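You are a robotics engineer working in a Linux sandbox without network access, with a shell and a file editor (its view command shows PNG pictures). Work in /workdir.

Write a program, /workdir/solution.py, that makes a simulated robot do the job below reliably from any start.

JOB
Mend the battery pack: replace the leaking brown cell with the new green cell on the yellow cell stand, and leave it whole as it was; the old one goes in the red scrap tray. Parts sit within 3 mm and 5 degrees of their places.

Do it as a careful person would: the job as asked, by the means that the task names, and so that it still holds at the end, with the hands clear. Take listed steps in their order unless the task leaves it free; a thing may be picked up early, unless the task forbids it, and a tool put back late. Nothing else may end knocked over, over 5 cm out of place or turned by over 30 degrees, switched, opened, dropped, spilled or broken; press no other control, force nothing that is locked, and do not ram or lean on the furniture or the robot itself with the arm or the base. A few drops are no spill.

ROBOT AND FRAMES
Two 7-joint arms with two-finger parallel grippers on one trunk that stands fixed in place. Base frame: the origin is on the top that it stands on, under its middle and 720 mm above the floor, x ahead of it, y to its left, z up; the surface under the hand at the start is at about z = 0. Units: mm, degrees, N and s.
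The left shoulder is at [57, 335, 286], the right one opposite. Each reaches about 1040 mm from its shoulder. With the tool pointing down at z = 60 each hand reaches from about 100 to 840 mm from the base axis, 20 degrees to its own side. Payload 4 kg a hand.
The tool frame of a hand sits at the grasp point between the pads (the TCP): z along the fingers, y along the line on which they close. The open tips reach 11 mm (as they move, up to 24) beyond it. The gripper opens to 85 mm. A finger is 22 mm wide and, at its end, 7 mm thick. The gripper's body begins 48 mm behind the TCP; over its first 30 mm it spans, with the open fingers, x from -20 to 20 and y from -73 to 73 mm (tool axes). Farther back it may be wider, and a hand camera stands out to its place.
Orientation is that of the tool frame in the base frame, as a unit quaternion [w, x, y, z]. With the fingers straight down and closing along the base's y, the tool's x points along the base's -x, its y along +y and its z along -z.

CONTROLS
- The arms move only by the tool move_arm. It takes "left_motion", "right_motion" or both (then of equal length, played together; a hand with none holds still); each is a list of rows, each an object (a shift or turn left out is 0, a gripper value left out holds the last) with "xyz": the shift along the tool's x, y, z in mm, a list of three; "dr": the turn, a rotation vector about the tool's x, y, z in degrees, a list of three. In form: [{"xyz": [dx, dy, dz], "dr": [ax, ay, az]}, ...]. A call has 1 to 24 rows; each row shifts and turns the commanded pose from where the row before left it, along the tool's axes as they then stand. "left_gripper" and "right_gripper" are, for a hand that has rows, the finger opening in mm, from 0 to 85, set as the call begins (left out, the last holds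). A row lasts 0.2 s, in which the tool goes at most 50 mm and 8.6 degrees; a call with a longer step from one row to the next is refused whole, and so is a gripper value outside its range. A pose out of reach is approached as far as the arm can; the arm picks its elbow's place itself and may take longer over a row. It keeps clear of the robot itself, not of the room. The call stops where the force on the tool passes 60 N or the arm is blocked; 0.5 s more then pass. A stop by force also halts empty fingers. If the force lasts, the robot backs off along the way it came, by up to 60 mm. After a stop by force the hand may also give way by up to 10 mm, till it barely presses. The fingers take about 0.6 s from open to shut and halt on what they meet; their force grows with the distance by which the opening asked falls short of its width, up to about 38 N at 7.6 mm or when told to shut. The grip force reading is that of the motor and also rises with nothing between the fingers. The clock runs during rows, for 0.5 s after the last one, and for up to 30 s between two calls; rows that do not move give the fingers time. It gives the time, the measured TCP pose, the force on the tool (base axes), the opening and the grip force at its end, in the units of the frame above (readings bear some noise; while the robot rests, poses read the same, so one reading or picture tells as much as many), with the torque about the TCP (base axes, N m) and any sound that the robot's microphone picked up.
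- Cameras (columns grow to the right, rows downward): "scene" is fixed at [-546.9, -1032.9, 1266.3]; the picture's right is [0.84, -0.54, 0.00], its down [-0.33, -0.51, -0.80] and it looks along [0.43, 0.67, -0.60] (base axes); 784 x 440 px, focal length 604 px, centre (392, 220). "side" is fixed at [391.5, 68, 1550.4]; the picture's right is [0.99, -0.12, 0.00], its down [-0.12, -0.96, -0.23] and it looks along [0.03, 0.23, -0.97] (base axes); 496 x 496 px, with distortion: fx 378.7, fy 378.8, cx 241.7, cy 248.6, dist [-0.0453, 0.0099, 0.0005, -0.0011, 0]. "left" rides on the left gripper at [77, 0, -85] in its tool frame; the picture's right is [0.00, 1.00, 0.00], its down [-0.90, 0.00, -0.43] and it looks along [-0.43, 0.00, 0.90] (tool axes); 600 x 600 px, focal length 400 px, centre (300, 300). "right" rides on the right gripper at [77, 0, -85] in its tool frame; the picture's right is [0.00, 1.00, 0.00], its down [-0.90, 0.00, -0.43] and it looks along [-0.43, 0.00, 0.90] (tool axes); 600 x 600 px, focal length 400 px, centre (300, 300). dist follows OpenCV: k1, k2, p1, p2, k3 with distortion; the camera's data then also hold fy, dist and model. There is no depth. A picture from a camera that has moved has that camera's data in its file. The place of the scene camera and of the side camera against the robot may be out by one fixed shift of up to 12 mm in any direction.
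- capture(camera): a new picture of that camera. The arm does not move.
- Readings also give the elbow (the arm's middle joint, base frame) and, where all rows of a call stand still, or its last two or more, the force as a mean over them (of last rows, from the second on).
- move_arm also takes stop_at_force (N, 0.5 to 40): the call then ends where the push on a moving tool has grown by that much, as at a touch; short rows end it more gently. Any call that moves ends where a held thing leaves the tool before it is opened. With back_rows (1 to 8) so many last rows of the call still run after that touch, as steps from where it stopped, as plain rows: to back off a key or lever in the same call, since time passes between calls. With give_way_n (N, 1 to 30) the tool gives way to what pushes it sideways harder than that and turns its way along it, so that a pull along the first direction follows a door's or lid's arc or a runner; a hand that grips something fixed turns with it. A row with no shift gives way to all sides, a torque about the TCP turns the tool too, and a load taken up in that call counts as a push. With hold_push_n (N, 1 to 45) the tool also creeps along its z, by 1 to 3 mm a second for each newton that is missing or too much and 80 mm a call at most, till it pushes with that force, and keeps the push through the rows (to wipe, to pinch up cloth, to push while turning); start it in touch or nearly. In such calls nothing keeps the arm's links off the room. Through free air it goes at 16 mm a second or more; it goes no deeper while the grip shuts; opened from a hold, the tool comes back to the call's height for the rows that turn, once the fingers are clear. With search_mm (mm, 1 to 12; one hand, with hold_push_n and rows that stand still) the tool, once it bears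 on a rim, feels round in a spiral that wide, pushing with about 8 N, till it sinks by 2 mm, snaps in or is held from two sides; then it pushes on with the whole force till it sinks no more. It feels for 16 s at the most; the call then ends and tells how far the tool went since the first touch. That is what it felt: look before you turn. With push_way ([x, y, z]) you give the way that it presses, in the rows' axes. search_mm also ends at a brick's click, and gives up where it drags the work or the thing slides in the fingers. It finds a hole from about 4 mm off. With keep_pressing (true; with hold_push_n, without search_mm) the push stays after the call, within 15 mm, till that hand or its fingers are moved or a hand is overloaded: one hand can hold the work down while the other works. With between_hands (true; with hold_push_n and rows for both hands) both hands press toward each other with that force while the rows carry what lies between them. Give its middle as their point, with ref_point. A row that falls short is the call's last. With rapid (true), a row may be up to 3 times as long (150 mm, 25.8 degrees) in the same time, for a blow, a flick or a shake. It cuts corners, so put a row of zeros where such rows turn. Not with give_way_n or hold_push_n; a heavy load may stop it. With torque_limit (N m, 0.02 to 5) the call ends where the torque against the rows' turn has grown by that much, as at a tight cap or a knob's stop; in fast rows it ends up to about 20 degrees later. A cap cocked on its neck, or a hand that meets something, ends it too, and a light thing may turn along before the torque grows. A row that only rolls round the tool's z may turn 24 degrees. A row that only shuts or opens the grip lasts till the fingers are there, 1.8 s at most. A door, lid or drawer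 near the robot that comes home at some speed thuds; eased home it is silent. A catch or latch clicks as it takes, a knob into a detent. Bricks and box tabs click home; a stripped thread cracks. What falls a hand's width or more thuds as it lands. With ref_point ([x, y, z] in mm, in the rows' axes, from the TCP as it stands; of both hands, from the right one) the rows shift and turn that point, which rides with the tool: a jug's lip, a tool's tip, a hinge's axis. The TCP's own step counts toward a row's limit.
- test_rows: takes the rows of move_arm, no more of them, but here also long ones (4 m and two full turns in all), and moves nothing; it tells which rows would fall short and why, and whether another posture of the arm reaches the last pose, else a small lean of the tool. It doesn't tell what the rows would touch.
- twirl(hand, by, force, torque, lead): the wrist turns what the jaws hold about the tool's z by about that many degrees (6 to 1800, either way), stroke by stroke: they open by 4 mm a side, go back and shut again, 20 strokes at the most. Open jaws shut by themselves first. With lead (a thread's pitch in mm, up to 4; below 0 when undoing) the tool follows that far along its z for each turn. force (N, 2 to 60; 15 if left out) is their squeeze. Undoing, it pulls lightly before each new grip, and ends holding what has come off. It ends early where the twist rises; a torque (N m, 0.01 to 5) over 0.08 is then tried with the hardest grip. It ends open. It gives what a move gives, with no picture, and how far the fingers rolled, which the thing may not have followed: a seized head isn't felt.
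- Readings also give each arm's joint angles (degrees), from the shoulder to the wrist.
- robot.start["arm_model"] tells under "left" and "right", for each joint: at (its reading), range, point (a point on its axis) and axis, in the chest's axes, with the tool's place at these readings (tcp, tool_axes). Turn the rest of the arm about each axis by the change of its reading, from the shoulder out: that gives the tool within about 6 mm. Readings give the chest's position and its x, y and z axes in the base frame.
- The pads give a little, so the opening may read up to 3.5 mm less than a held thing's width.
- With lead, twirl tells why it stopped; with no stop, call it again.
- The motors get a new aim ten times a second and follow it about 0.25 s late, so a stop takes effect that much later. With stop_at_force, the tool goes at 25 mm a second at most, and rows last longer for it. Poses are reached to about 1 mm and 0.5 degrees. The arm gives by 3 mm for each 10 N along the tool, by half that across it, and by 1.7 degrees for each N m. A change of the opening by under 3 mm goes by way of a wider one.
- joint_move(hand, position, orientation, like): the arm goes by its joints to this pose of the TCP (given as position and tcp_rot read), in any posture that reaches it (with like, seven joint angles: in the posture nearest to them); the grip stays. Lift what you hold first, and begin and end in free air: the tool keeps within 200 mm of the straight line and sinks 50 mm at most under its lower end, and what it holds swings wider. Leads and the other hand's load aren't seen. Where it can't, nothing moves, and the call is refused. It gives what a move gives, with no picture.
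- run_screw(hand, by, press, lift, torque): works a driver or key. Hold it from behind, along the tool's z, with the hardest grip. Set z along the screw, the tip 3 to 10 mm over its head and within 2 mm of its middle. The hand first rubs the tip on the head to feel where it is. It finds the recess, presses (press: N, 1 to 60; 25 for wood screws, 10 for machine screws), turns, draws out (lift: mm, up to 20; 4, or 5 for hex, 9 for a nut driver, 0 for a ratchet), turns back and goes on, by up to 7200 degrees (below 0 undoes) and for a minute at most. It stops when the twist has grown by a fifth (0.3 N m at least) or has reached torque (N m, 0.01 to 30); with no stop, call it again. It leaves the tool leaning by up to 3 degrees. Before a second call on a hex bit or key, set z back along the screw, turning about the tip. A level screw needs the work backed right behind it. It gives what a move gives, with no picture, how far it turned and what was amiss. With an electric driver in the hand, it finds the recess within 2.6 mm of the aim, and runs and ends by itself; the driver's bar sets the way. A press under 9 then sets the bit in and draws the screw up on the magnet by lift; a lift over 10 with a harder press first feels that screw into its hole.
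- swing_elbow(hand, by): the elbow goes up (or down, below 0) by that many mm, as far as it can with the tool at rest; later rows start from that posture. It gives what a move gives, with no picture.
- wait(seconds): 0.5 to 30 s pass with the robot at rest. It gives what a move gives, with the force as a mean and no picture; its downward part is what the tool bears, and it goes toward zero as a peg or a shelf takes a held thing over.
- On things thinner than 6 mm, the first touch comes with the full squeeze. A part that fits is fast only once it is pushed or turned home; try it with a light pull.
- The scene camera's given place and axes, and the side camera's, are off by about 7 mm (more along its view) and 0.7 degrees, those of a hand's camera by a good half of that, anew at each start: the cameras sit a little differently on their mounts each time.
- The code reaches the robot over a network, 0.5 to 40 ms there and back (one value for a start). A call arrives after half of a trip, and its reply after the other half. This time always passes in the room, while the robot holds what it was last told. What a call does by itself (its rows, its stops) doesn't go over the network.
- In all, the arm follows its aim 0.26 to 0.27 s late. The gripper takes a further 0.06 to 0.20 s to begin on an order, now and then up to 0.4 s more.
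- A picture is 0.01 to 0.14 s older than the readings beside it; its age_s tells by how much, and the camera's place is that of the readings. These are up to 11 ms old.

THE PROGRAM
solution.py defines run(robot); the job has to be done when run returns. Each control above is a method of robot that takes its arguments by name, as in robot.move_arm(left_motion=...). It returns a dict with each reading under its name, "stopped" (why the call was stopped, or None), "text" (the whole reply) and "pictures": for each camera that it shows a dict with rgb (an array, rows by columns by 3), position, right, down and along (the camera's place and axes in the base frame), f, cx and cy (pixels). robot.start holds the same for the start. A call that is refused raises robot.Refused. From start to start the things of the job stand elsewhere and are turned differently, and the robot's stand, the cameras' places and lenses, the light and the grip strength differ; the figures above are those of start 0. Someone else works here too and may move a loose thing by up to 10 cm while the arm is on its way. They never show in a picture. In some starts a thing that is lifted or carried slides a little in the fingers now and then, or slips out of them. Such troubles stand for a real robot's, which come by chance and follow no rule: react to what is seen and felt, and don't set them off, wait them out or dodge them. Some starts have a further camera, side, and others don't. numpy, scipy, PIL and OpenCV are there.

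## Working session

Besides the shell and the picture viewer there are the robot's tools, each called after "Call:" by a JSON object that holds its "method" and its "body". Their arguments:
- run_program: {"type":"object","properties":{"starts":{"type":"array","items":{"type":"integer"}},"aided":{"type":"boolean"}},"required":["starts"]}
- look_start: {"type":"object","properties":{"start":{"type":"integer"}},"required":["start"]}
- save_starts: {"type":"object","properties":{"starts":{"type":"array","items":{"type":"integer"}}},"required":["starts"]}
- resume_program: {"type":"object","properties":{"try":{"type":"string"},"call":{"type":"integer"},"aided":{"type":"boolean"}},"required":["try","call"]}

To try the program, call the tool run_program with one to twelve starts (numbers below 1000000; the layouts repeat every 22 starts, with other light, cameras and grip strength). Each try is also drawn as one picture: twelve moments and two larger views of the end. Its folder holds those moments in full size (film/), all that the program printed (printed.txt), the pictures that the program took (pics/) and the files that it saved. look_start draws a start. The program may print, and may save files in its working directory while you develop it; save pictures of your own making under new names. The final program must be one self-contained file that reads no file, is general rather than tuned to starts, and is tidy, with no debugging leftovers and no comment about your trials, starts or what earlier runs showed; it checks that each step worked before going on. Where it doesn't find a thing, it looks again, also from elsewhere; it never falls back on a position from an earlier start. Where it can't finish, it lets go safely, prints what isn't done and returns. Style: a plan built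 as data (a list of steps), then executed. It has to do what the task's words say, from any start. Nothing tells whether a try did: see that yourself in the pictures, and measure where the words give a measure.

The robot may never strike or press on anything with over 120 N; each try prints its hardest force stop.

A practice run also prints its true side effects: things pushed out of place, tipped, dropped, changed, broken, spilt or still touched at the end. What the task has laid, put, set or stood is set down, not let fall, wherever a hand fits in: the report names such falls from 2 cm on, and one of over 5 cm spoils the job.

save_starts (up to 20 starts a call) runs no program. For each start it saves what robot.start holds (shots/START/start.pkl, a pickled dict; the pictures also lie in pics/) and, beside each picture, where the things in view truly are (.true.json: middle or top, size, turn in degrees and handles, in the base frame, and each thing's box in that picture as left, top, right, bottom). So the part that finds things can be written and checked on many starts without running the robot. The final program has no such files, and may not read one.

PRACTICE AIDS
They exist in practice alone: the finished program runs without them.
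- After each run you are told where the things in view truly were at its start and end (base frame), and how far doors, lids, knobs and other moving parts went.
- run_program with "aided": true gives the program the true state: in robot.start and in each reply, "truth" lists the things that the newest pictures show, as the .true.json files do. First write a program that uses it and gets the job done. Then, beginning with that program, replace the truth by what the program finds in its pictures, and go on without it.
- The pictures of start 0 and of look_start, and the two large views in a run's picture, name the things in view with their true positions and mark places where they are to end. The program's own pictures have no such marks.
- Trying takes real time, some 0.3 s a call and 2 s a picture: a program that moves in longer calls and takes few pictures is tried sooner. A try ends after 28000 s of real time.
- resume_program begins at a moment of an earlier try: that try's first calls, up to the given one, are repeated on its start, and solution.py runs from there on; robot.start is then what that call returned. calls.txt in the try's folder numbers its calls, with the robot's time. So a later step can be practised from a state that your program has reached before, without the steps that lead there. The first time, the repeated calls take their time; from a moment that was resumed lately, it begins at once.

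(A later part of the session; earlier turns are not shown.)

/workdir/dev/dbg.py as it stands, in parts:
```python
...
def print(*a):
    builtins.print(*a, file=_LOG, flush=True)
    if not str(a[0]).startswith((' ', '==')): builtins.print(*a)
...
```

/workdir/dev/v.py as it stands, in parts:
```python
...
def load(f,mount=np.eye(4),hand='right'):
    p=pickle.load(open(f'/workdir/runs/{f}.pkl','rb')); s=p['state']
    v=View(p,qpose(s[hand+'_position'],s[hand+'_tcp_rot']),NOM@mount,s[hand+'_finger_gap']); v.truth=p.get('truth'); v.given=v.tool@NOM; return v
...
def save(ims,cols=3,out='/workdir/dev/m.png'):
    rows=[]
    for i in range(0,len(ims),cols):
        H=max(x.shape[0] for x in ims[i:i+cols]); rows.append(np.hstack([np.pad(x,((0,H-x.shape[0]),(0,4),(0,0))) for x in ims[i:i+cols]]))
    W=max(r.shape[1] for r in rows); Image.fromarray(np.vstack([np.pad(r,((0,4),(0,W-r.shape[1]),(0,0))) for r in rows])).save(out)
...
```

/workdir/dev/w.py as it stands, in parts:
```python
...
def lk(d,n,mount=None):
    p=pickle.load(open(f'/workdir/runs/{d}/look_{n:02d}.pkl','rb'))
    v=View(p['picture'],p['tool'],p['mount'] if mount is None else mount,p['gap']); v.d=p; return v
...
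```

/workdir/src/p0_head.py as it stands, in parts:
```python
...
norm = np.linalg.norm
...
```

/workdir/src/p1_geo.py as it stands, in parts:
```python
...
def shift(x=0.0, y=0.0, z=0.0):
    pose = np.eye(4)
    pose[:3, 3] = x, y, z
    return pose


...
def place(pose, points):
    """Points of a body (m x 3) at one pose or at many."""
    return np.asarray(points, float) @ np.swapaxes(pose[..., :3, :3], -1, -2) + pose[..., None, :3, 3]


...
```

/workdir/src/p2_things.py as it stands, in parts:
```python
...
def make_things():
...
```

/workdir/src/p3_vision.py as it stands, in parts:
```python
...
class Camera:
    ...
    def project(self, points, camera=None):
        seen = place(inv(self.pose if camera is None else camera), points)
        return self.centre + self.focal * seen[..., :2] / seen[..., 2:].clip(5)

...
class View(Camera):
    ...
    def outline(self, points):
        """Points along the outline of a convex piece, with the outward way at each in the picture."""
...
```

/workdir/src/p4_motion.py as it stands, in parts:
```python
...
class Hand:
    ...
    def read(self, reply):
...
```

Call:
{"method": "run_program", "body": {"starts": [1122,1125,1128,1132,1133,1135,1136,1137,1138,1139,1140,1141], "aided": true}}

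```text
start 1122: the program ran to its end; ended at 490 s after 265 calls; force stops 0; side effects: none; picture: runs/038_start1122/film.png
truly, at the start (base frame, mm): battery pack case middle [150.0, 48.0, 39.0], turned -106.0 degrees; green cell middle [248.0, 41.0, 33.0], turned -26.0 degrees; pack cover middle [155.0, 64.0, 61.0], turned -106.0 degrees; red scrap tray top [60.0, -170.0, 3.0], turned -90.0 degrees; leaflet middle [393.0, 160.0, 133.0], turned -93.0 degrees; yellow cell stand middle [180.0, -125.0, 10.0], turned -90.0 degrees
truly, at the end (base frame, mm): battery pack case middle [148.0, 47.0, 39.0], turned -106.0 degrees; green cell middle [146.0, 42.0, 37.0], turned -32.0 degrees; pack cover middle [153.0, 64.0, 61.0], turned -106.0 degrees; leaking brown cell middle [49.0, -180.0, 12.0], turned -36.0 degrees; red scrap tray top [60.0, -170.0, 3.0], turned -90.0 degrees; alcohol bottle cap middle [280.0, -660.0, 117.0], turned 90.0 degrees; parts washing cup middle [320.0, -560.0, 25.0], turned 90.0 degrees; cleaning alcohol bottle middle [280.0, -660.0, 58.0], turned 90.0 degrees; dusting brush middle [148.0, -515.0, 4.0], turned 10.0 degrees; blackened fuse middle [150.0, -400.0, 3.0], turned 100.0 degrees
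truly, parts that move: spares drawer slides from 0 (shut) to 280 (open) mm: 0 at the start, 0 to 0 on the way, 0 at the end; tool drawer slides from 0 (shut) to 280 (open) mm: 0 at the start, 0 to 0 on the way, 0 at the end
fit the new cell: the right arm has lost the new cell
fit the cover: the cover has slid in the fingers
The pack is mended.

start 1125: the program ran to its end; ended at 686 s after 337 calls; force stops 0; side effects: none; picture: runs/038_start1125/film.png
truly, at the start (base frame, mm): battery pack case middle [175.0, 170.0, 39.0], turned -88.0 degrees; green cell middle [209.0, -7.0, 33.0], turned -6.0 degrees; pack cover middle [174.0, 187.0, 61.0], turned -88.0 degrees; red scrap tray top [60.0, -170.0, 3.0], turned -90.0 degrees; leaflet middle [400.0, 99.0, 133.0], turned -90.0 degrees; yellow cell stand middle [180.0, -125.0, 10.0], turned -90.0 degrees; soldering station switch middle [764.0, 669.0, 47.0], slid to 0.0 (shut 0.0, open 8.0); soldering station plug middle [774.0, 500.0, 20.0], turned 90.0 degrees; soldering station middle [788.0, 635.0, 12.0], turned -180.0 degrees; soldering station cord middle [818.0, 516.0, 38.0]; soldering heat dial middle [808.0, 667.0, 48.0], turned to 0.0 degrees (shut 0.0, open 120.0)
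truly, at the end (base frame, mm): battery pack case middle [176.0, 173.0, 39.0], turned -88.0 degrees; green cell middle [176.0, 168.0, 37.0], turned -100.0 degrees; pack cover middle [175.0, 191.0, 61.0], turned -88.0 degrees; leaking brown cell middle [82.0, -169.0, 12.0], turned 3.0 degrees; red scrap tray top [60.0, -170.0, 3.0], turned -90.0 degrees; alcohol bottle cap middle [280.0, -660.0, 117.0], turned 90.0 degrees; parts washing cup middle [320.0, -560.0, 25.0], turned 90.0 degrees; cleaning alcohol bottle middle [280.0, -660.0, 58.0], turned 90.0 degrees; dusting brush middle [148.0, -515.0, 4.0], turned 10.0 degrees
truly, parts that move: soldering station switch slides from 0 (shut) to 8 (open) mm: 0 at the start, 0 to 0 on the way, 0 at the end; soldering heat dial turns from 0 (shut) to 120 (open) degrees: 0 at the start, 0 to 0 on the way, 0 at the end; spares drawer slides from 0 (shut) to 280 (open) mm: 0 at the start, 0 to 0 on the way, 0 at the end; tool drawer slides from 0 (shut) to 280 (open) mm: 0 at the start, 0 to 0 on the way, 0 at the end
take the cover off: the cover does not come off
take the cover off: the left arm has lost the cover
put the leaking cell in the scrap tray: the right arm has lost the old cell
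fit the cover: the left arm has lost the cover
The pack is mended.

start 1128: the program ran to its end; ended at 620 s after 306 calls; force stops 0; side effects: none; picture: runs/038_start1128/film.png
truly, at the start (base frame, mm): battery pack case middle [111.0, 196.0, 39.0], turned -20.0 degrees; green cell middle [120.0, -105.0, 33.0], turned -9.0 degrees; pack cover middle [95.0, 202.0, 61.0], turned -20.0 degrees; red scrap tray top [168.0, 29.0, 3.0], turned 172.0 degrees; leaflet middle [408.0, 66.0, 133.0], turned -91.0 degrees; red scrap tray middle [168.0, 29.0, 12.0], turned 172.0 degrees; yellow cell stand middle [180.0, -125.0, 10.0], turned -90.0 degrees
truly, at the end (base frame, mm): battery pack case middle [111.0, 196.0, 39.0], turned -20.0 degrees; green cell middle [116.0, 194.0, 37.0], turned -47.0 degrees; pack cover middle [95.0, 202.0, 61.0], turned -20.0 degrees; leaking brown cell middle [148.0, 30.0, 12.0], turned -99.0 degrees; red scrap tray top [168.0, 29.0, 3.0], turned 172.0 degrees; parts washing cup middle [320.0, -560.0, 25.0], turned 90.0 degrees; cleaning alcohol bottle middle [280.0, -660.0, 58.0], turned 90.0 degrees; dusting brush middle [148.0, -515.0, 4.0], turned 10.0 degrees; blackened fuse middle [150.0, -400.0, 3.0], turned 100.0 degrees
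truly, parts that move: spares drawer slides from 0 (shut) to 280 (open) mm: 0 at the start, 0 to 0 on the way, 0 at the end; tool drawer slides from 0 (shut) to 280 (open) mm: 0 at the start, 0 to 0 on the way, 0 at the end
take the cover off: the cover touched something too early
take the cover off: the cover touched something too early
fit the cover: the right arm has lost the cover
fit the cover: the cover is not in its seat
The pack is mended.

start 1132: the program ran to its end; ended at 582 s after 306 calls; force stops 0; side effects: none; picture: runs/038_start1132/film.png
truly, at the start (base frame, mm): battery pack case middle [115.0, 178.0, 39.0], turned -128.0 degrees; green cell middle [193.0, 14.0, 33.0], turned 151.0 degrees; pack cover middle [126.0, 192.0, 61.0], turned -128.0 degrees; red scrap tray top [60.0, -170.0, 3.0], turned -90.0 degrees; leaflet middle [359.0, 84.0, 133.0], turned -94.0 degrees; yellow cell stand middle [180.0, -125.0, 10.0], turned -90.0 degrees; soldering station switch middle [764.0, 669.0, 47.0], slid to 0.0 (shut 0.0, open 8.0); soldering heat dial middle [808.0, 667.0, 48.0], turned to 0.0 degrees (shut 0.0, open 120.0); soldering station middle [788.0, 635.0, 12.0], turned 180.0 degrees; soldering station plug middle [774.0, 500.0, 20.0], turned 90.0 degrees
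truly, at the end (base frame, mm): battery pack case middle [116.0, 181.0, 39.0], turned -127.0 degrees; green cell middle [113.0, 177.0, 37.0], turned -129.0 degrees; pack cover middle [126.0, 195.0, 61.0], turned -127.0 degrees; leaking brown cell middle [52.0, -187.0, 12.0], turned 140.0 degrees; red scrap tray top [60.0, -171.0, 3.0], turned -90.0 degrees; alcohol bottle cap middle [280.0, -660.0, 117.0], turned 90.0 degrees; parts washing cup middle [320.0, -560.0, 25.0], turned 90.0 degrees; cleaning alcohol bottle middle [280.0, -660.0, 58.0], turned 90.0 degrees; dusting brush middle [148.0, -515.0, 4.0], turned 10.0 degrees; blackened fuse middle [150.0, -400.0, 3.0], turned 100.0 degrees
truly, parts that move: soldering station switch slides from 0 (shut) to 8 (open) mm: 0 at the start, 0 to 0 on the way, 0 at the end; soldering heat dial turns from 0 (shut) to 120 (open) degrees: 0 at the start, 0 to 0 on the way, 0 at the end; spares drawer slides from 0 (shut) to 280 (open) mm: 0 at the start, 0 to 0 on the way, 0 at the end; tool drawer slides from 0 (shut) to 280 (open) mm: 0 at the start, 0 to 0 on the way, 0 at the end
take the cover off: the right arm finds no clear way
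put the leaking cell in the scrap tray: the right arm has lost the old cell
fit the contact board: the right arm has lost the board
fit the contact board: the board is not where it was
fit the cover: the right arm has lost the cover
The pack is mended.

start 1133: the program ran to its end; ended at 390 s after 208 calls; force stops 0; side effects: none; picture: runs/038_start1133/film.png
truly, at the start (base frame, mm): battery pack case middle [198.0, 41.0, 39.0], turned -99.0 degrees; green cell middle [100.0, 148.0, 33.0], turned 27.0 degrees; pack cover middle [201.0, 58.0, 61.0], turned -99.0 degrees; red scrap tray top [60.0, -170.0, 3.0], turned -90.0 degrees; leaflet middle [391.0, 116.0, 133.0], turned -80.0 degrees; yellow cell stand middle [180.0, -125.0, 10.0], turned -90.0 degrees
truly, at the end (base frame, mm): battery pack case middle [198.0, 39.0, 39.0], turned -99.0 degrees; green cell middle [197.0, 33.0, 37.0], turned 107.0 degrees; pack cover middle [201.0, 56.0, 61.0], turned -99.0 degrees; leaking brown cell middle [50.0, -181.0, 12.0], turned 142.0 degrees; red scrap tray top [59.0, -170.0, 3.0], turned -90.0 degrees; alcohol bottle cap middle [280.0, -660.0, 117.0], turned 90.0 degrees; parts washing cup middle [320.0, -560.0, 25.0], turned 90.0 degrees; cleaning alcohol bottle middle [280.0, -660.0, 58.0], turned 90.0 degrees; dusting brush middle [148.0, -515.0, 4.0], turned 10.0 degrees; blackened fuse middle [150.0, -400.0, 3.0], turned 100.0 degrees
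truly, parts that move: spares drawer slides from 0 (shut) to 280 (open) mm: 0 at the start, 0 to 0 on the way, 0 at the end; tool drawer slides from 0 (shut) to 280 (open) mm: 0 at the start, 0 to 0 on the way, 0 at the end
take the contact board off: the right arm has lost the board
fit the cover: the right arm has lost the cover
The pack is mended.

start 1135: the program ran to its end; ended at 463 s after 230 calls; force stops 0; side effects: none; picture: runs/038_start1135/film.png
truly, at the start (base frame, mm): battery pack case middle [150.0, 27.0, 39.0], turned -126.0 degrees; green cell middle [322.0, -89.0, 33.0], turned 21.0 degrees; pack cover middle [161.0, 41.0, 61.0], turned -126.0 degrees; red scrap tray top [60.0, -170.0, 3.0], turned -90.0 degrees; leaflet middle [389.0, 172.0, 133.0], turned -103.0 degrees; yellow cell stand middle [180.0, -125.0, 10.0], turned -90.0 degrees
truly, at the end (base frame, mm): battery pack case middle [150.0, 27.0, 39.0], turned -126.0 degrees; green cell middle [188.0, 78.0, 37.0], turned -126.0 degrees; green cell middle [174.0, 60.0, 37.0], turned -126.0 degrees; green cell middle [160.0, 41.0, 37.0], turned -126.0 degrees; green cell middle [387.0, -257.0, 9.0], turned -174.0 degrees; green cell middle [133.0, 4.0, 37.0], turned -126.0 degrees; blue contact board middle [114.0, 148.0, 10.0], turned -121.0 degrees; pack cover middle [340.0, -200.0, 31.0], turned -150.0 degrees; leaking brown cell middle [55.0, -163.0, 12.0], turned 140.0 degrees; red scrap tray top [60.0, -170.0, 3.0], turned -90.0 degrees; alcohol bottle cap middle [280.0, -660.0, 117.0], turned 90.0 degrees; parts washing cup middle [320.0, -560.0, 25.0], turned 90.0 degrees; cleaning alcohol bottle middle [280.0, -660.0, 58.0], turned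 90.0 degrees; dusting brush middle [148.0, -515.0, 4.0], turned 10.0 degrees; blackened fuse middle [150.0, -400.0, 3.0], turned 100.0 degrees
truly, parts that move: spares drawer slides from 0 (shut) to 280 (open) mm: 0 at the start, 0 to 0 on the way, 0 at the end; tool drawer slides from 0 (shut) to 280 (open) mm: 0 at the start, 0 to 0 on the way, 0 at the end
take the contact board off: the right arm has lost the board
put the leaking cell in the scrap tray: the right arm has lost the old cell
put the leaking cell in the scrap tray: no grasp takes the old cell to its place
put the leaking cell in the scrap tray: the right arm has lost the old cell
fit the new cell: the new cell cannot be brought to its seat
fit the new cell: the new cell touched something too early
fit the new cell: the new cell touched something too early
fit the new cell: the new cell touched something too early
fit the new cell: the new cell touched something too early
fit the new cell: the new cell touched something too early
fit the new cell: the new cell touched something too early
fit the new cell: the right arm has lost the new cell
Not done: fit the new cell; see that the pack holds five green cells; fit the contact board; fit the cover; press the cover home and try it; take the hands away

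start 1136: the program ran to its end; ended at 343 s after 184 calls; force stops 0; side effects: bp cell3 is still touched; picture: runs/038_start1136/film.png
truly, at the start (base frame, mm): battery pack case middle [111.0, 94.0, 39.0], turned -78.0 degrees; green cell middle [177.0, -189.0, 33.0], turned 112.0 degrees; pack cover middle [108.0, 111.0, 61.0], turned -78.0 degrees; red scrap tray top [60.0, -170.0, 3.0], turned -90.0 degrees; leaflet middle [311.0, 147.0, 133.0], turned -97.0 degrees; yellow cell stand middle [180.0, -125.0, 10.0], turned -90.0 degrees
truly, at the end (base frame, mm): battery pack case middle [112.0, 94.0, 39.0], turned -78.0 degrees; green cell middle [99.0, 157.0, 37.0], turned -78.0 degrees; green cell middle [103.0, 134.0, 37.0], turned -78.0 degrees; green cell middle [108.0, 112.0, 37.0], turned -78.0 degrees; green cell middle [76.0, 16.0, 29.0], turned 121.0 degrees; blue contact board middle [15.0, 149.0, 7.0], turned -60.0 degrees; pack cover middle [364.0, -175.0, 31.0], turned 0.0 degrees; leaking brown cell middle [54.0, -192.0, 12.0], turned -41.0 degrees; red scrap tray top [60.0, -170.0, 3.0], turned -90.0 degrees; alcohol bottle cap middle [280.0, -660.0, 117.0], turned 90.0 degrees; parts washing cup middle [320.0, -560.0, 25.0], turned 90.0 degrees; cleaning alcohol bottle middle [280.0, -660.0, 58.0], turned 90.0 degrees; dusting brush middle [148.0, -515.0, 4.0], turned 10.0 degrees; blackened fuse middle [150.0, -400.0, 3.0], turned 100.0 degrees
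truly, parts that move: spares drawer slides from 0 (shut) to 280 (open) mm: 0 at the start, 0 to 0 on the way, 0 at the end; tool drawer slides from 0 (shut) to 280 (open) mm: 0 at the start, 0 to 0 on the way, 0 at the end
fit the new cell: the right arm has lost the new cell
fit the new cell: the new cell is hemmed in
fit the new cell: the new cell is hemmed in
fit the new cell: the new cell is hemmed in
fit the new cell: the new cell is hemmed in
fit the new cell: the new cell is hemmed in
fit the new cell: the new cell is hemmed in
fit the new cell: the new cell is hemmed in
Not done: fit the new cell; see that the pack holds five green cells; fit the contact board; fit the cover; press the cover home and try it; take the hands away

start 1137: the program ran to its end; ended at 615 s after 302 calls; force stops 0; side effects: none; picture: runs/038_start1137/film.png
truly, at the start (base frame, mm): battery pack case middle [168.0, 194.0, 39.0], turned -35.0 degrees; green cell middle [182.0, 85.0, 33.0], turned 146.0 degrees; pack cover middle [154.0, 204.0, 61.0], turned -35.0 degrees; red scrap tray top [60.0, -170.0, 3.0], turned -90.0 degrees; leaflet middle [392.0, 90.0, 133.0], turned -87.0 degrees; soldering station switch middle [764.0, 669.0, 47.0], slid to 0.0 (shut 0.0, open 8.0); soldering station plug middle [774.0, 500.0, 20.0], turned 90.0 degrees; soldering station middle [788.0, 635.0, 12.0], turned 180.0 degrees; soldering heat dial middle [808.0, 667.0, 48.0], turned to 0.0 degrees (shut 0.0, open 120.0); soldering station cord middle [818.0, 515.0, 38.0]; yellow cell stand middle [180.0, -125.0, 10.0], turned -90.0 degrees
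truly, at the end (base frame, mm): battery pack case middle [169.0, 194.0, 39.0], turned -35.0 degrees; pack cover middle [154.0, 204.0, 61.0], turned -35.0 degrees; leaking brown cell middle [52.0, -185.0, 12.0], turned -40.0 degrees; red scrap tray top [59.0, -171.0, 3.0], turned -90.0 degrees; alcohol bottle cap middle [280.0, -660.0, 117.0], turned 90.0 degrees; parts washing cup middle [320.0, -560.0, 25.0], turned 90.0 degrees; cleaning alcohol bottle middle [280.0, -660.0, 58.0], turned 90.0 degrees; dusting brush middle [148.0, -515.0, 4.0], turned 10.0 degrees; blackened fuse middle [150.0, -400.0, 3.0], turned 100.0 degrees
truly, parts that move: soldering station switch slides from 0 (shut) to 8 (open) mm: 0 at the start, 0 to 0 on the way, 0 at the end; soldering heat dial turns from 0 (shut) to 120 (open) degrees: 0 at the start, 0 to 0 on the way, 0 at the end; spares drawer slides from 0 (shut) to 280 (open) mm: 0 at the start, 0 to 0 on the way, 0 at the end; tool drawer slides from 0 (shut) to 280 (open) mm: 0 at the start, 0 to 0 on the way, 0 at the end
take the cover off: the left arm has lost the cover
fit the contact board: the right arm has lost the board
fit the cover: the right arm has lost the cover
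The pack is mended.

start 1138: the program ran to its end; ended at 488 s after 263 calls; force stops 0; side effects: none; picture: runs/038_start1138/film.png
truly, at the start (base frame, mm): battery pack case middle [101.0, 159.0, 39.0], turned -175.0 degrees; green cell middle [234.0, 111.0, 33.0], turned -27.0 degrees; pack cover middle [118.0, 160.0, 61.0], turned -175.0 degrees; red scrap tray top [60.0, -170.0, 3.0], turned -90.0 degrees; leaflet middle [402.0, 185.0, 133.0], turned -87.0 degrees; yellow cell stand middle [180.0, -125.0, 10.0], turned -90.0 degrees; soldering station switch middle [764.0, 669.0, 47.0], slid to 0.0 (shut 0.0, open 8.0); soldering heat dial middle [808.0, 667.0, 48.0], turned to 0.0 degrees (shut 0.0, open 120.0); soldering station middle [788.0, 635.0, 12.0], turned 180.0 degrees; soldering station plug middle [774.0, 500.0, 20.0], turned 90.0 degrees; soldering station cord middle [818.0, 515.0, 38.0]
truly, at the end (base frame, mm): battery pack case middle [98.0, 160.0, 39.0], turned -176.0 degrees; green cell middle [92.0, 160.0, 37.0], turned -7.0 degrees; pack cover middle [116.0, 161.0, 61.0], turned -176.0 degrees; leaking brown cell middle [51.0, -184.0, 12.0], turned -39.0 degrees; red scrap tray top [59.0, -170.0, 3.0], turned -90.0 degrees; alcohol bottle cap middle [280.0, -660.0, 117.0], turned 90.0 degrees; parts washing cup middle [320.0, -560.0, 25.0], turned 90.0 degrees; cleaning alcohol bottle middle [280.0, -660.0, 58.0], turned 90.0 degrees; dusting brush middle [148.0, -515.0, 4.0], turned 10.0 degrees; blackened fuse middle [150.0, -400.0, 3.0], turned 100.0 degrees
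truly, parts that move: soldering station switch slides from 0 (shut) to 8 (open) mm: 0 at the start, 0 to 0 on the way, 0 at the end; soldering heat dial turns from 0 (shut) to 120 (open) degrees: 0 at the start, 0 to 0 on the way, 0 at the end; spares drawer slides from 0 (shut) to 280 (open) mm: 0 at the start, 0 to 0 on the way, 0 at the end; tool drawer slides from 0 (shut) to 280 (open) mm: 0 at the start, 0 to 0 on the way, 0 at the end
take the contact board off: the right arm has lost the board
fit the new cell: the right arm has lost the new cell
fit the new cell: the fingers met something on their way to the new cell
The pack is mended.

start 1139: the program ran to its end; ended at 388 s after 211 calls; force stops 0; side effects: none; picture: runs/038_start1139/film.png
truly, at the start (base frame, mm): battery pack case middle [127.0, 157.0, 39.0], turned -109.0 degrees; green cell middle [160.0, 3.0, 33.0], turned -153.0 degrees; pack cover middle [132.0, 174.0, 61.0], turned -109.0 degrees; red scrap tray top [60.0, -170.0, 3.0], turned -90.0 degrees; leaflet middle [351.0, 135.0, 133.0], turned -85.0 degrees; soldering station switch middle [764.0, 669.0, 47.0], slid to 0.0 (shut 0.0, open 8.0); yellow cell stand middle [180.0, -125.0, 10.0], turned -90.0 degrees; soldering station plug middle [774.0, 500.0, 20.0], turned 90.0 degrees; soldering station middle [788.0, 635.0, 12.0], turned 180.0 degrees; soldering heat dial middle [808.0, 667.0, 48.0], turned to 0.0 degrees (shut 0.0, open 120.0); soldering station cord middle [818.0, 515.0, 38.0]
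truly, at the end (base frame, mm): battery pack case middle [125.0, 158.0, 39.0], turned -110.0 degrees; pack cover middle [131.0, 174.0, 61.0], turned -110.0 degrees; leaking brown cell middle [60.0, -170.0, 12.0], turned 0.0 degrees; red scrap tray top [60.0, -169.0, 3.0], turned -90.0 degrees; alcohol bottle cap middle [280.0, -660.0, 117.0], turned 90.0 degrees; parts washing cup middle [320.0, -560.0, 25.0], turned 90.0 degrees; cleaning alcohol bottle middle [280.0, -660.0, 58.0], turned 90.0 degrees; dusting brush middle [148.0, -515.0, 4.0], turned 10.0 degrees; blackened fuse middle [150.0, -400.0, 3.0], turned 100.0 degrees
truly, parts that move: soldering station switch slides from 0 (shut) to 8 (open) mm: 0 at the start, 0 to 0 on the way, 0 at the end; soldering heat dial turns from 0 (shut) to 120 (open) degrees: 0 at the start, 0 to 0 on the way, 0 at the end; spares drawer slides from 0 (shut) to 280 (open) mm: 0 at the start, 0 to 0 on the way, 0 at the end; tool drawer slides from 0 (shut) to 280 (open) mm: 0 at the start, 0 to 0 on the way, 0 at the end
put the leaking cell in the scrap tray: the right arm has lost the old cell
The pack is mended.

start 1140: the program ran to its end; ended at 443 s after 229 calls; force stops 0; side effects: none; picture: runs/038_start1140/film.png
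truly, at the start (base frame, mm): battery pack case middle [136.0, 32.0, 39.0], turned -54.0 degrees; green cell middle [171.0, -214.0, 33.0], turned -25.0 degrees; pack cover middle [126.0, 46.0, 61.0], turned -54.0 degrees; red scrap tray top [60.0, -170.0, 3.0], turned -90.0 degrees; leaflet middle [400.0, 130.0, 133.0], turned -103.0 degrees; parts washing cup middle [320.0, -560.0, 25.0], turned 90.0 degrees
truly, at the end (base frame, mm): battery pack case middle [138.0, 34.0, 39.0], turned -54.0 degrees; green cell middle [141.0, 30.0, 37.0], turned -148.0 degrees; pack cover middle [127.0, 48.0, 61.0], turned -54.0 degrees; leaking brown cell middle [50.0, -182.0, 12.0], turned 143.0 degrees; red scrap tray top [59.0, -170.0, 3.0], turned -90.0 degrees; alcohol bottle cap middle [280.0, -660.0, 117.0], turned 90.0 degrees; parts washing cup middle [320.0, -560.0, 25.0], turned 90.0 degrees; cleaning alcohol bottle middle [280.0, -660.0, 58.0], turned 90.0 degrees; dusting brush middle [148.0, -515.0, 4.0], turned 10.0 degrees; blackened fuse middle [150.0, -400.0, 3.0], turned 100.0 degrees
truly, parts that move: spares drawer slides from 0 (shut) to 280 (open) mm: 0 at the start, 0 to 0 on the way, 0 at the end; tool drawer slides from 0 (shut) to 280 (open) mm: 0 at the start, 0 to 0 on the way, 0 at the end
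fit the cover: the right arm has lost the cover
The pack is mended.

start 1141: the program ran to its end; ended at 520 s after 278 calls; force stops 0; side effects: none; picture: runs/038_start1141/film.png
truly, at the start (base frame, mm): battery pack case middle [201.0, 35.0, 39.0], turned -94.0 degrees; green cell middle [219.0, 166.0, 33.0], turned -70.0 degrees; pack cover middle [202.0, 52.0, 61.0], turned -94.0 degrees; red scrap tray top [60.0, -170.0, 3.0], turned -90.0 degrees; leaflet middle [402.0, 101.0, 133.0], turned -81.0 degrees; yellow cell stand middle [180.0, -125.0, 10.0], turned -90.0 degrees; soldering station plug middle [774.0, 500.0, 20.0], turned 90.0 degrees
truly, at the end (base frame, mm): battery pack case middle [201.0, 33.0, 39.0], turned -94.0 degrees; green cell middle [200.0, 27.0, 37.0], turned 125.0 degrees; pack cover middle [202.0, 50.0, 61.0], turned -94.0 degrees; leaking brown cell middle [50.0, -183.0, 12.0], turned 143.0 degrees; red scrap tray top [59.0, -170.0, 3.0], turned -90.0 degrees; alcohol bottle cap middle [280.0, -660.0, 117.0], turned 90.0 degrees; parts washing cup middle [320.0, -560.0, 25.0], turned 90.0 degrees; cleaning alcohol bottle middle [280.0, -660.0, 58.0], turned 90.0 degrees; dusting brush middle [148.0, -515.0, 4.0], turned 10.0 degrees
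truly, parts that move: spares drawer slides from 0 (shut) to 280 (open) mm: 0 at the start, 0 to 0 on the way, 0 at the end; tool drawer slides from 0 (shut) to 280 (open) mm: 0 at the start, 0 to 0 on the way, 0 at the end
take the cover off: the left arm has lost the cover
fit the new cell: the right arm has lost the new cell
fit the new cell: the right arm has lost the new cell
The pack is mended.
```

```bash
cd /workdir; f(){ grep -v " leaflet \| tray [01]\| stand [01]" runs/038_start$1/log.txt | sed -n "/$2/,\$p" | cut -c1-175 | head -$3; echo; }; f 1125 "== take the cover" 16; f 1128 "== take the cover" 30;  f 1132 "== take the cover" 12; f 1135 "== fit the new cell" 42
```

```text
== take the cover off t35 c22
  #9 pack 0.86 n631 [174.3 170.   39. ] err [-0.7 -0.   0. ] yaw -88.0/-88.0 tilt 0.0/0
  #10 pack 0.96 n532 [172.8 164.9  39. ] err [-2.2 -5.1  0. ] yaw -87.6/-88.0 tilt 0.0/0
   grasp left cover gap 41.9 tcp [172.9 218.5  90.9] lean 24 F[-0.1 -0.1  0.1]
   t80 c38 right [174.7  80.3  47.5] F[-0.3 -0.7  0.9] gap 0.0 touch
   t86 c41 left [173.4 220.  102.4] F[ 0.3 -3.7 -7.8] gap 41.9  heard: pop
   weight 7.82
take the cover off: the cover does not come off
  #11 pack 0.94 n563 [174.8 172.6  39. ] err [-0.2 -0.4  0. ] yaw -88.1/-88.0 tilt 0.0/0
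== take the cover off t120 c55
  #12 pack 0.81 n617 [174.7 172.5  39. ] err [-0.3 -0.5  0. ] yaw -88.0/-88.0 tilt 0.0/0
  #13 pack 0.97 n518 [175.  172.8  39. ] err [-0.  -0.2  0. ] yaw -88.1/-88.0 tilt 0.0/0
   grasp left cover gap 42.1 tcp [174.8 187.5  89.7] lean 12 F[0.3 0.1 0.3]
   t164 c72 right [183.8  86.6  48.7] F[-0.3 -0.1  0.5] gap 0.0 touch
   weight 0.6
  #14 held cover 0.94 n537 d [ 0.  0.  0. -0.  0.  0.] [173.8 189.4 123.2] err [-0.2  0.4 -1.8] yaw -88.1/-88.0 tilt 0.2/0

== take the cover off t34 c23
  #9 pack 0.91 n802 [112.  195.9  39. ] err [ 1.  -0.1 -0. ] yaw -19.6/-20.0 tilt 0.0/0
  #10 pack 0.98 n523 [106.1 196.7  39. ] err [-4.9  0.7 -0. ] yaw -19.6/-20.0 tilt 0.0/0
   grasp left cover gap 42.0 tcp [100.6 198.7  89.1] lean 24 F[-0.   0.   0.2]
   t80 c40 right [191.6 158.6  47. ] F[-0.8 -0.2 -0.2] gap 0.0 touch
   t85 c42 left [100.1 199.6 100.8] F[ 0.1 -0.1 -0.2] gap 42.0  heard: pop
   weight 0.66
  #11 held cover 0.78 n448 d [ 0. -0. -0. -0.  0. -0.] [ 93.4 201.9 122.6] err [ 1.4 -0.1 -0.4] yaw -19.6/-20.0 tilt 0.1/0
  #12 held cover 0.80 n467 d [ 0. -0. -0. -0.  0. -0.] [ 314.5 -250.    75.8] err [ 0.5 -0.   6.8] yaw -0.0/0.0 tilt 0.1/0
   t120 c59 left [ 321.3 -250.    65.5] F[0.6 0.4 0.4] gap 42.0 touch
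take the cover off: the cover touched something too early
  #13 pack 0.77 n287 [111.1 195.8  39. ] err [ 0.1 -0.2 -0. ] yaw -19.7/-20.0 tilt 0.0/0
== take the cover off t141 c68
  #14 held cover 0.80 n465 d [ 0. -0. -0. -0.  0. -0.] [ 315.5 -275.    76.3] err [ 0.5 -0.   6.3] yaw 30.0/30.0 tilt 0.0/0
   t152 c73 left [ 320.1 -271.9   65.5] F[0.6 0.6 1.1] gap 42.0 touch
take the cover off: the cover touched something too early
  #15 pack 0.80 n291 [111.  195.8  39. ] err [-0.  -0.2 -0. ] yaw -19.6/-20.0 tilt 0.0/0
== take the cover off t162 c77
  #16 held cover 0.82 n461 d [-5.2 -0.  11.1 -0.2  0.9 -0.1] [ 314.4 -275.    63.3] err [0.4 0.  0.3] yaw 30.2/30.0 tilt 1.0/1
   t185 c88 left [ 320.3 -273.    72.1] F[-0.4  0.1 -0.1] gap 42.0 touch
== take the contact board off t200 c97
  #17 pack 0.90 n556 [111.8 195.5  39. ] err [ 0.8 -0.5 -0. ] yaw -19.5/-20.0 tilt 0.0/0
   grasp right board gap 15.9 tcp [ 98.6 199.7  97.5] lean 12 F[-0.1  0.1  0.1]
  #18 held board 1.00 n147 d [ 0.  0.  0. -0.  0.  0.] [ 95.5 201.2 121.6] err [ 1.5 -0.8 -0.4] yaw -19.3/-20.0 tilt 0.0/2
  #19 held board 1.00 n147 d [ 0.  0.  0. -0.  0.  0.] [215.2 275.3  52.4] err [ 0.2 -0.7 -0.6] yaw -59.9/-60.0 tilt 0.3/1
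   t230 c113 right [216.8 272.9  28.8] F[0.3 0.5 0.3] gap 15.9 touch
== find the leaking cell t232 c115
  #20 pack 0.98 n320 [111.1 196.2  39. ] err [ 0.1  0.2 -0. ] yaw -19.6/-20.0 tilt 0.0/0
== put the leaking cell in the scrap tray t246 c119
  #21 pack 0.99 n274 [111.7 195.9  39. ] err [ 0.7 -0.1 -0. ] yaw -19.7/-20.0 tilt 0.0/0

== take the cover off t35 c23
  #9 pack 0.83 n657 [115.6 178.   39. ] err [ 0.6 -0.   0. ] yaw -127.8/-128.0 tilt 0.0/0
   REFUSED [ 59.4  15.1  -0.2  96.2   3.1  68.5 -42.4] [ 82.6  37.5  -0.   83.4  -0.   59.1 -30.5] [126.4 191.8 149. ] [128.9  36.3   9.2]
take the cover off: the right arm finds no clear way
  #10 pack 0.95 n530 [115.  177.5  39. ] err [ 0.  -0.5  0. ] yaw -127.8/-128.0 tilt 0.0/0
== take the cover off t104 c50
  #11 pack 0.92 n637 [114.5 177.   39. ] err [-0.5 -1.   0. ] yaw -127.9/-128.0 tilt 0.0/0
  #12 pack 0.86 n498 [109.6 179.   39. ] err [-5.4  1.   0. ] yaw -128.0/-128.0 tilt 0.0/0
   grasp left cover gap 42.2 tcp [133.3 202.   89.8] lean 24 F[ 0.1 -0.1  0.4]
   t145 c66 right [ 73.7 105.7  47.2] F[0.4 0.1 1. ] gap 0.0 touch
   t150 c68 left [134.5 202.8 102.6] F[-0.4 -0.6 -2. ] gap 42.2  heard: pop
   weight 0.51

== fit the new cell t326 c164
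  #33 new cell 1.00 n40 [ 390.3 -301.1   32.5] err [ 0.3 -0.1 -0.5] yaw -63.8/-59.0 tilt 0.0/0
  #34 new cell 0.73 n66 [ 390.1 -300.8   30.1] err [ 0.1  0.2 -2.9] yaw -65.8/-59.0 tilt 0.5/0
   grasp right new cell gap 18.0 tcp [ 389.8 -301.5   59.9] lean 1 F[0.2 0.2 0.2]
  #35 held new cell 0.91 n80 d [ 5.8  0.1 -7.9  0.2 -2.5  0. ] [ 391.7 -305.4   83.3] err [ 1.7 -3.4  5.3] yaw 113.5/-59.0 tilt 3.0/0
  #36 held new cell 0.76 n65 d [-0.  0.  0.  0. -0.  0.] [ 390.  -300.8   75.8] err [ 2.  -3.8  5.8] yaw 113.8/-59.0 tilt 0.6/2
fit the new cell: the new cell cannot be brought to its seat
== fit the new cell t352 c179
  #37 held new cell 0.85 n82 d [-0.  0.  0.  0. -0.  0.] [ 390.4 -300.1   77.4] err [-1.6 -3.1  6.4] yaw 60.2/-113.0 tilt 0.2/3
   t362 c184 right [ 393.5 -295.5   60.3] F[0.  0.3 0.5] gap 18.0 touch
fit the new cell: the new cell touched something too early
== fit the new cell t370 c186
  #38 held new cell 0.85 n80 d [-0.  0.  0.  0. -0.  0.] [ 389.3 -300.    77.2] err [-1.7 -4.   6.2] yaw 60.2/-113.0 tilt 0.1/3
   t379 c191 right [ 393.4 -295.6   60.3] F[-0.6  0.9  1. ] gap 18.0 touch
fit the new cell: the new cell touched something too early
== fit the new cell t387 c193
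  #39 held new cell 0.57 n50 d [-0.  0.  0.  0. -0.  0.] [ 389.7 -300.    77.3] err [ 1.7 -3.   5.3] yaw 119.8/-53.0 tilt 0.3/3
   t398 c198 right [ 387.9 -295.4   60.3] F[-0.6  0.3  0.1] gap 18.0 touch
fit the new cell: the new cell touched something too early
== fit the new cell t406 c200
  #40 held new cell 0.89 n83 d [-0.  0.  0.  0. -0.  0.] [ 390.2 -299.9   77.6] err [4.2 0.1 5.6] yaw 179.7/6.0 tilt 0.3/3
   t416 c206 right [ 384.1 -300.    60.4] F[0.6 0.  1.1] gap 18.0 touch
fit the new cell: the new cell touched something too early
== fit the new cell t424 c208
  #41 held new cell 0.96 n89 d [-0.  0.  0.  0. -0.  0.] [ 390.  -300.5   77.7] err [2.  3.5 5.7] yaw -120.2/66.0 tilt 0.1/3
   t435 c213 right [ 386.6 -304.8   60.3] F[-0.6 -0.2  0.6] gap 18.0 touch
fit the new cell: the new cell touched something too early
== fit the new cell t443 c215
  #42 held new cell 1.00 n93 d [-0.  0.  0.  0. -0.  0.] [ 390.1 -300.2   77.6] err [-1.9  3.8  5.6] yaw -60.2/126.0 tilt 0.2/3
   t454 c220 right [ 392.6 -305.    60.4] F[ 0.2  0.1 -0.2] gap 18.0 touch
fit the new cell: the new cell touched something too early
   t459 c221 right [ 391.6 -303.4  155.1] F[ 0.1  0.5 -0.2] gap 0.0  heard: thud
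fit the new cell: the right arm has lost the new cell
   t460 c222 right [ 391.7 -303.4  155.1] F[-0.3  0.9  0. ] gap 0.0 stopped in row 1 (right hand): the held thing left the tool; the commanded pose is now the measured one
Not done: fit the new cell; see that the pack holds five green cells; fit the contact board; fit the cover; press the cover home and try it; take the hands away
```

```bash
cd /workdir; f(){ grep -v " leaflet \| tray [01]\| stand [01]" runs/038_start$1/log.txt | sed -n "/$2/,\$p" | cut -c1-175 | head -$3; echo; }; f 1136 "== fit the new cell" 18; cat > dev/t.py <<'EOF'
exec(open('/workdir/dev/w.py').read())
ims=[]
for d,n in (('038_start1135',34),('038_start1135',35),('038_start1135',41),('038_start1136',24),('038_start1136',25),('038_start1136',26)):
    v=lk(d,n); i=(v.rgb*1.2).clip(0,255).astype(np.uint8)
    if '1135' in d:
        t=make_things()['new cell']; c=[x for x in v.d['truth'] if x['name']=='green cell']; c=min(c,key=lambda x:norm(np.array(x['centre'])-v.tool[:3,3]))['centre']
        pose=shift(*c)@shift(z=-32.5); px=v.project(place(pose,[(0,0,40)]))[0].astype(int)
        big=cv2.resize(i,None,fx=3,fy=3,interpolation=cv2.INTER_CUBIC)
        for col,p in t.patches[::2]:
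            for q in v.project(v.outline(place(pose,p))[0]): cv2.circle(big,tuple(((q+.5)*3).astype(int).tolist()),1,(255,0,255),-1)
        x,y=(px*3).clip(300,1500); i=big[y-300:y+300,x-300:x+300]
    ims.append(i)
Image.fromarray(np.vstack([np.hstack(ims[:3]),np.hstack(ims[3:])])).save('dev/m.png')
EOF
python dev/t.py
```

```text
== fit the new cell t212 c117
  #21 new cell 1.00 n40 [ 177.4 -189.2   32.5] err [ 0.4 -0.2 -0.5] yaw 8.0/112.0 tilt 0.0/0
  #22 new cell 0.87 n89 [ 177.5 -189.4   32.5] err [ 0.5 -0.4 -0.5] yaw 11.3/112.0 tilt 0.0/0
   grasp right new cell gap 17.9 tcp [ 178.  -188.6   62.8] lean 13 F[ 0.2 -0.1 -0.1]
  #23 held new cell 0.84 n81 d [ 0.  0.  0. -0.  0.  0.] [ 178.1 -188.8   78.2] err [ 0.1  0.2 -0.8] yaw -128.2/112.0 tilt 0.1/0
  DROPPED ('new cell', 1, 2, 3, -5, 0) [116.9  27.3  94.7]
fit the new cell: the right arm has lost the new cell
  #24 pack 0.94 n220 [112.3  93.8  39. ] err [ 0.3 -0.2  0. ] yaw -78.1/-78.0 tilt 0.0/0
  #25 new cell 0.76 n48 [84.4 20.7 69.8] err [ 9.4  4.7 39.8] yaw -33.7/125.0 tilt 26.4/43
== fit the new cell t251 c139
  #26 new cell 0.90 n89 [75.8 14.5 27.3] err [-0.2 -1.5 -2.7] yaw -22.6/125.0 tilt 42.7/43
fit the new cell: the new cell is hemmed in
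  #27 pack 0.95 n198 [112.1  94.5  39. ] err [0.1 0.5 0. ] yaw -78.1/-78.0 tilt 0.0/0
== fit the new cell t266 c146
  #28 new cell 0.88 n77 [76.  14.9 27.3] err [-0.  -1.1 -2.7] yaw -22.8/125.0 tilt 42.7/43
fit the new cell: the new cell is hemmed in
  #29 pack 0.94 n200 [111.9  94.   39. ] err [-0.1  0.   0. ] yaw -78.1/-78.0 tilt 0.0/0
== fit the new cell t279 c152
```

View /workdir/dev/m.png

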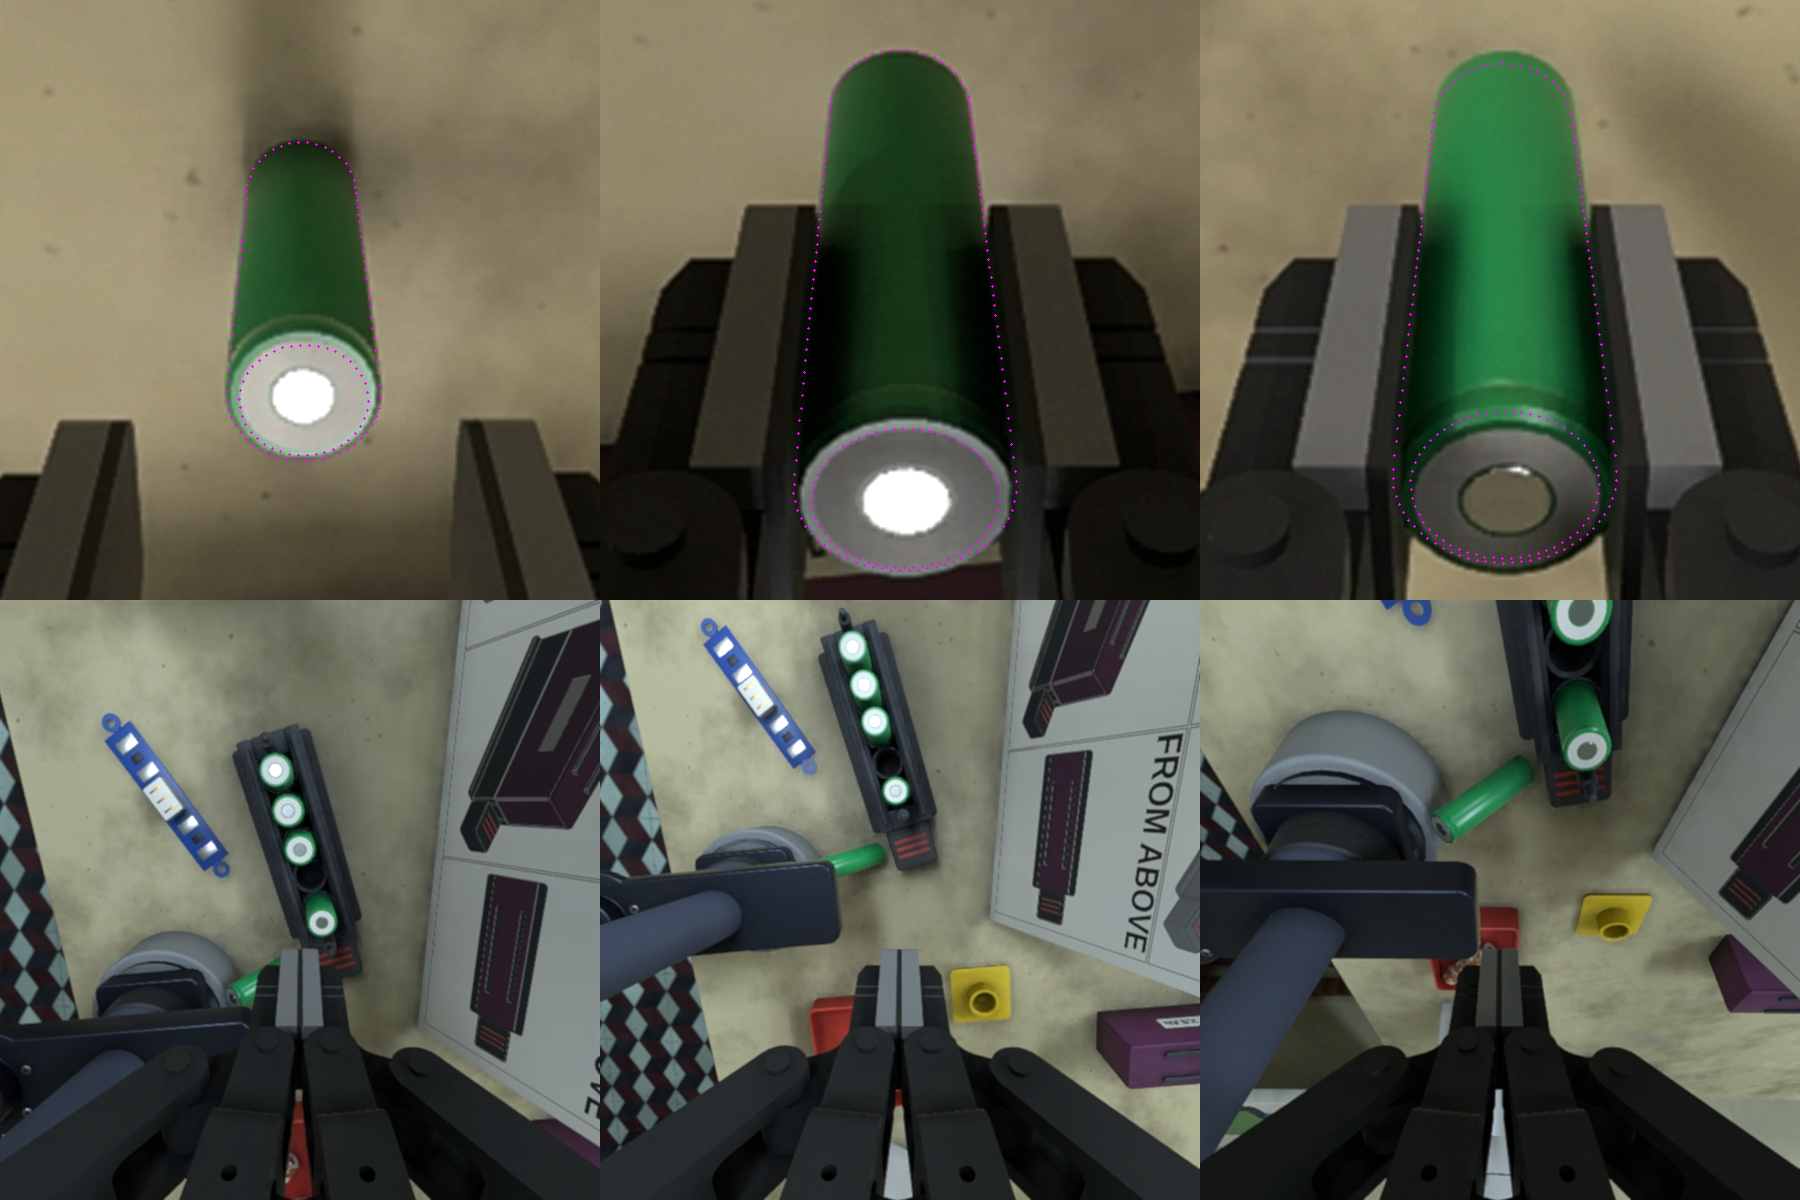

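```bash
cd /workdir; du -sh runs; cat > dev/idx.py <<'EOF'
# index of all aided looks (without the pictures)
import pickle,glob,os
f='/workdir/dev/idx.pkl'; I=pickle.load(open(f,'rb')) if os.path.exists(f) else {}
for p in sorted(glob.glob('/workdir/runs/0[2-9]*/look_*.pkl')):
    if p not in I:
        try: d=pickle.load(open(p,'rb'))
        except Exception: continue
        d.pop('picture'); I[p]=d
pickle.dump(I,open(f,'wb')); print(len(I))
import collections
print(collections.Counter((d.get('load'),bool(d.get('truth'))) for d in I.values() if 'poses' in d))
EOF
python dev/idx.py
```

```text
4.4G	runs
2633
Counter({(None, True): 1878, ('cover', True): 257, ('board', True): 200, ('new cell', True): 180, ('old cell', True): 118})
```

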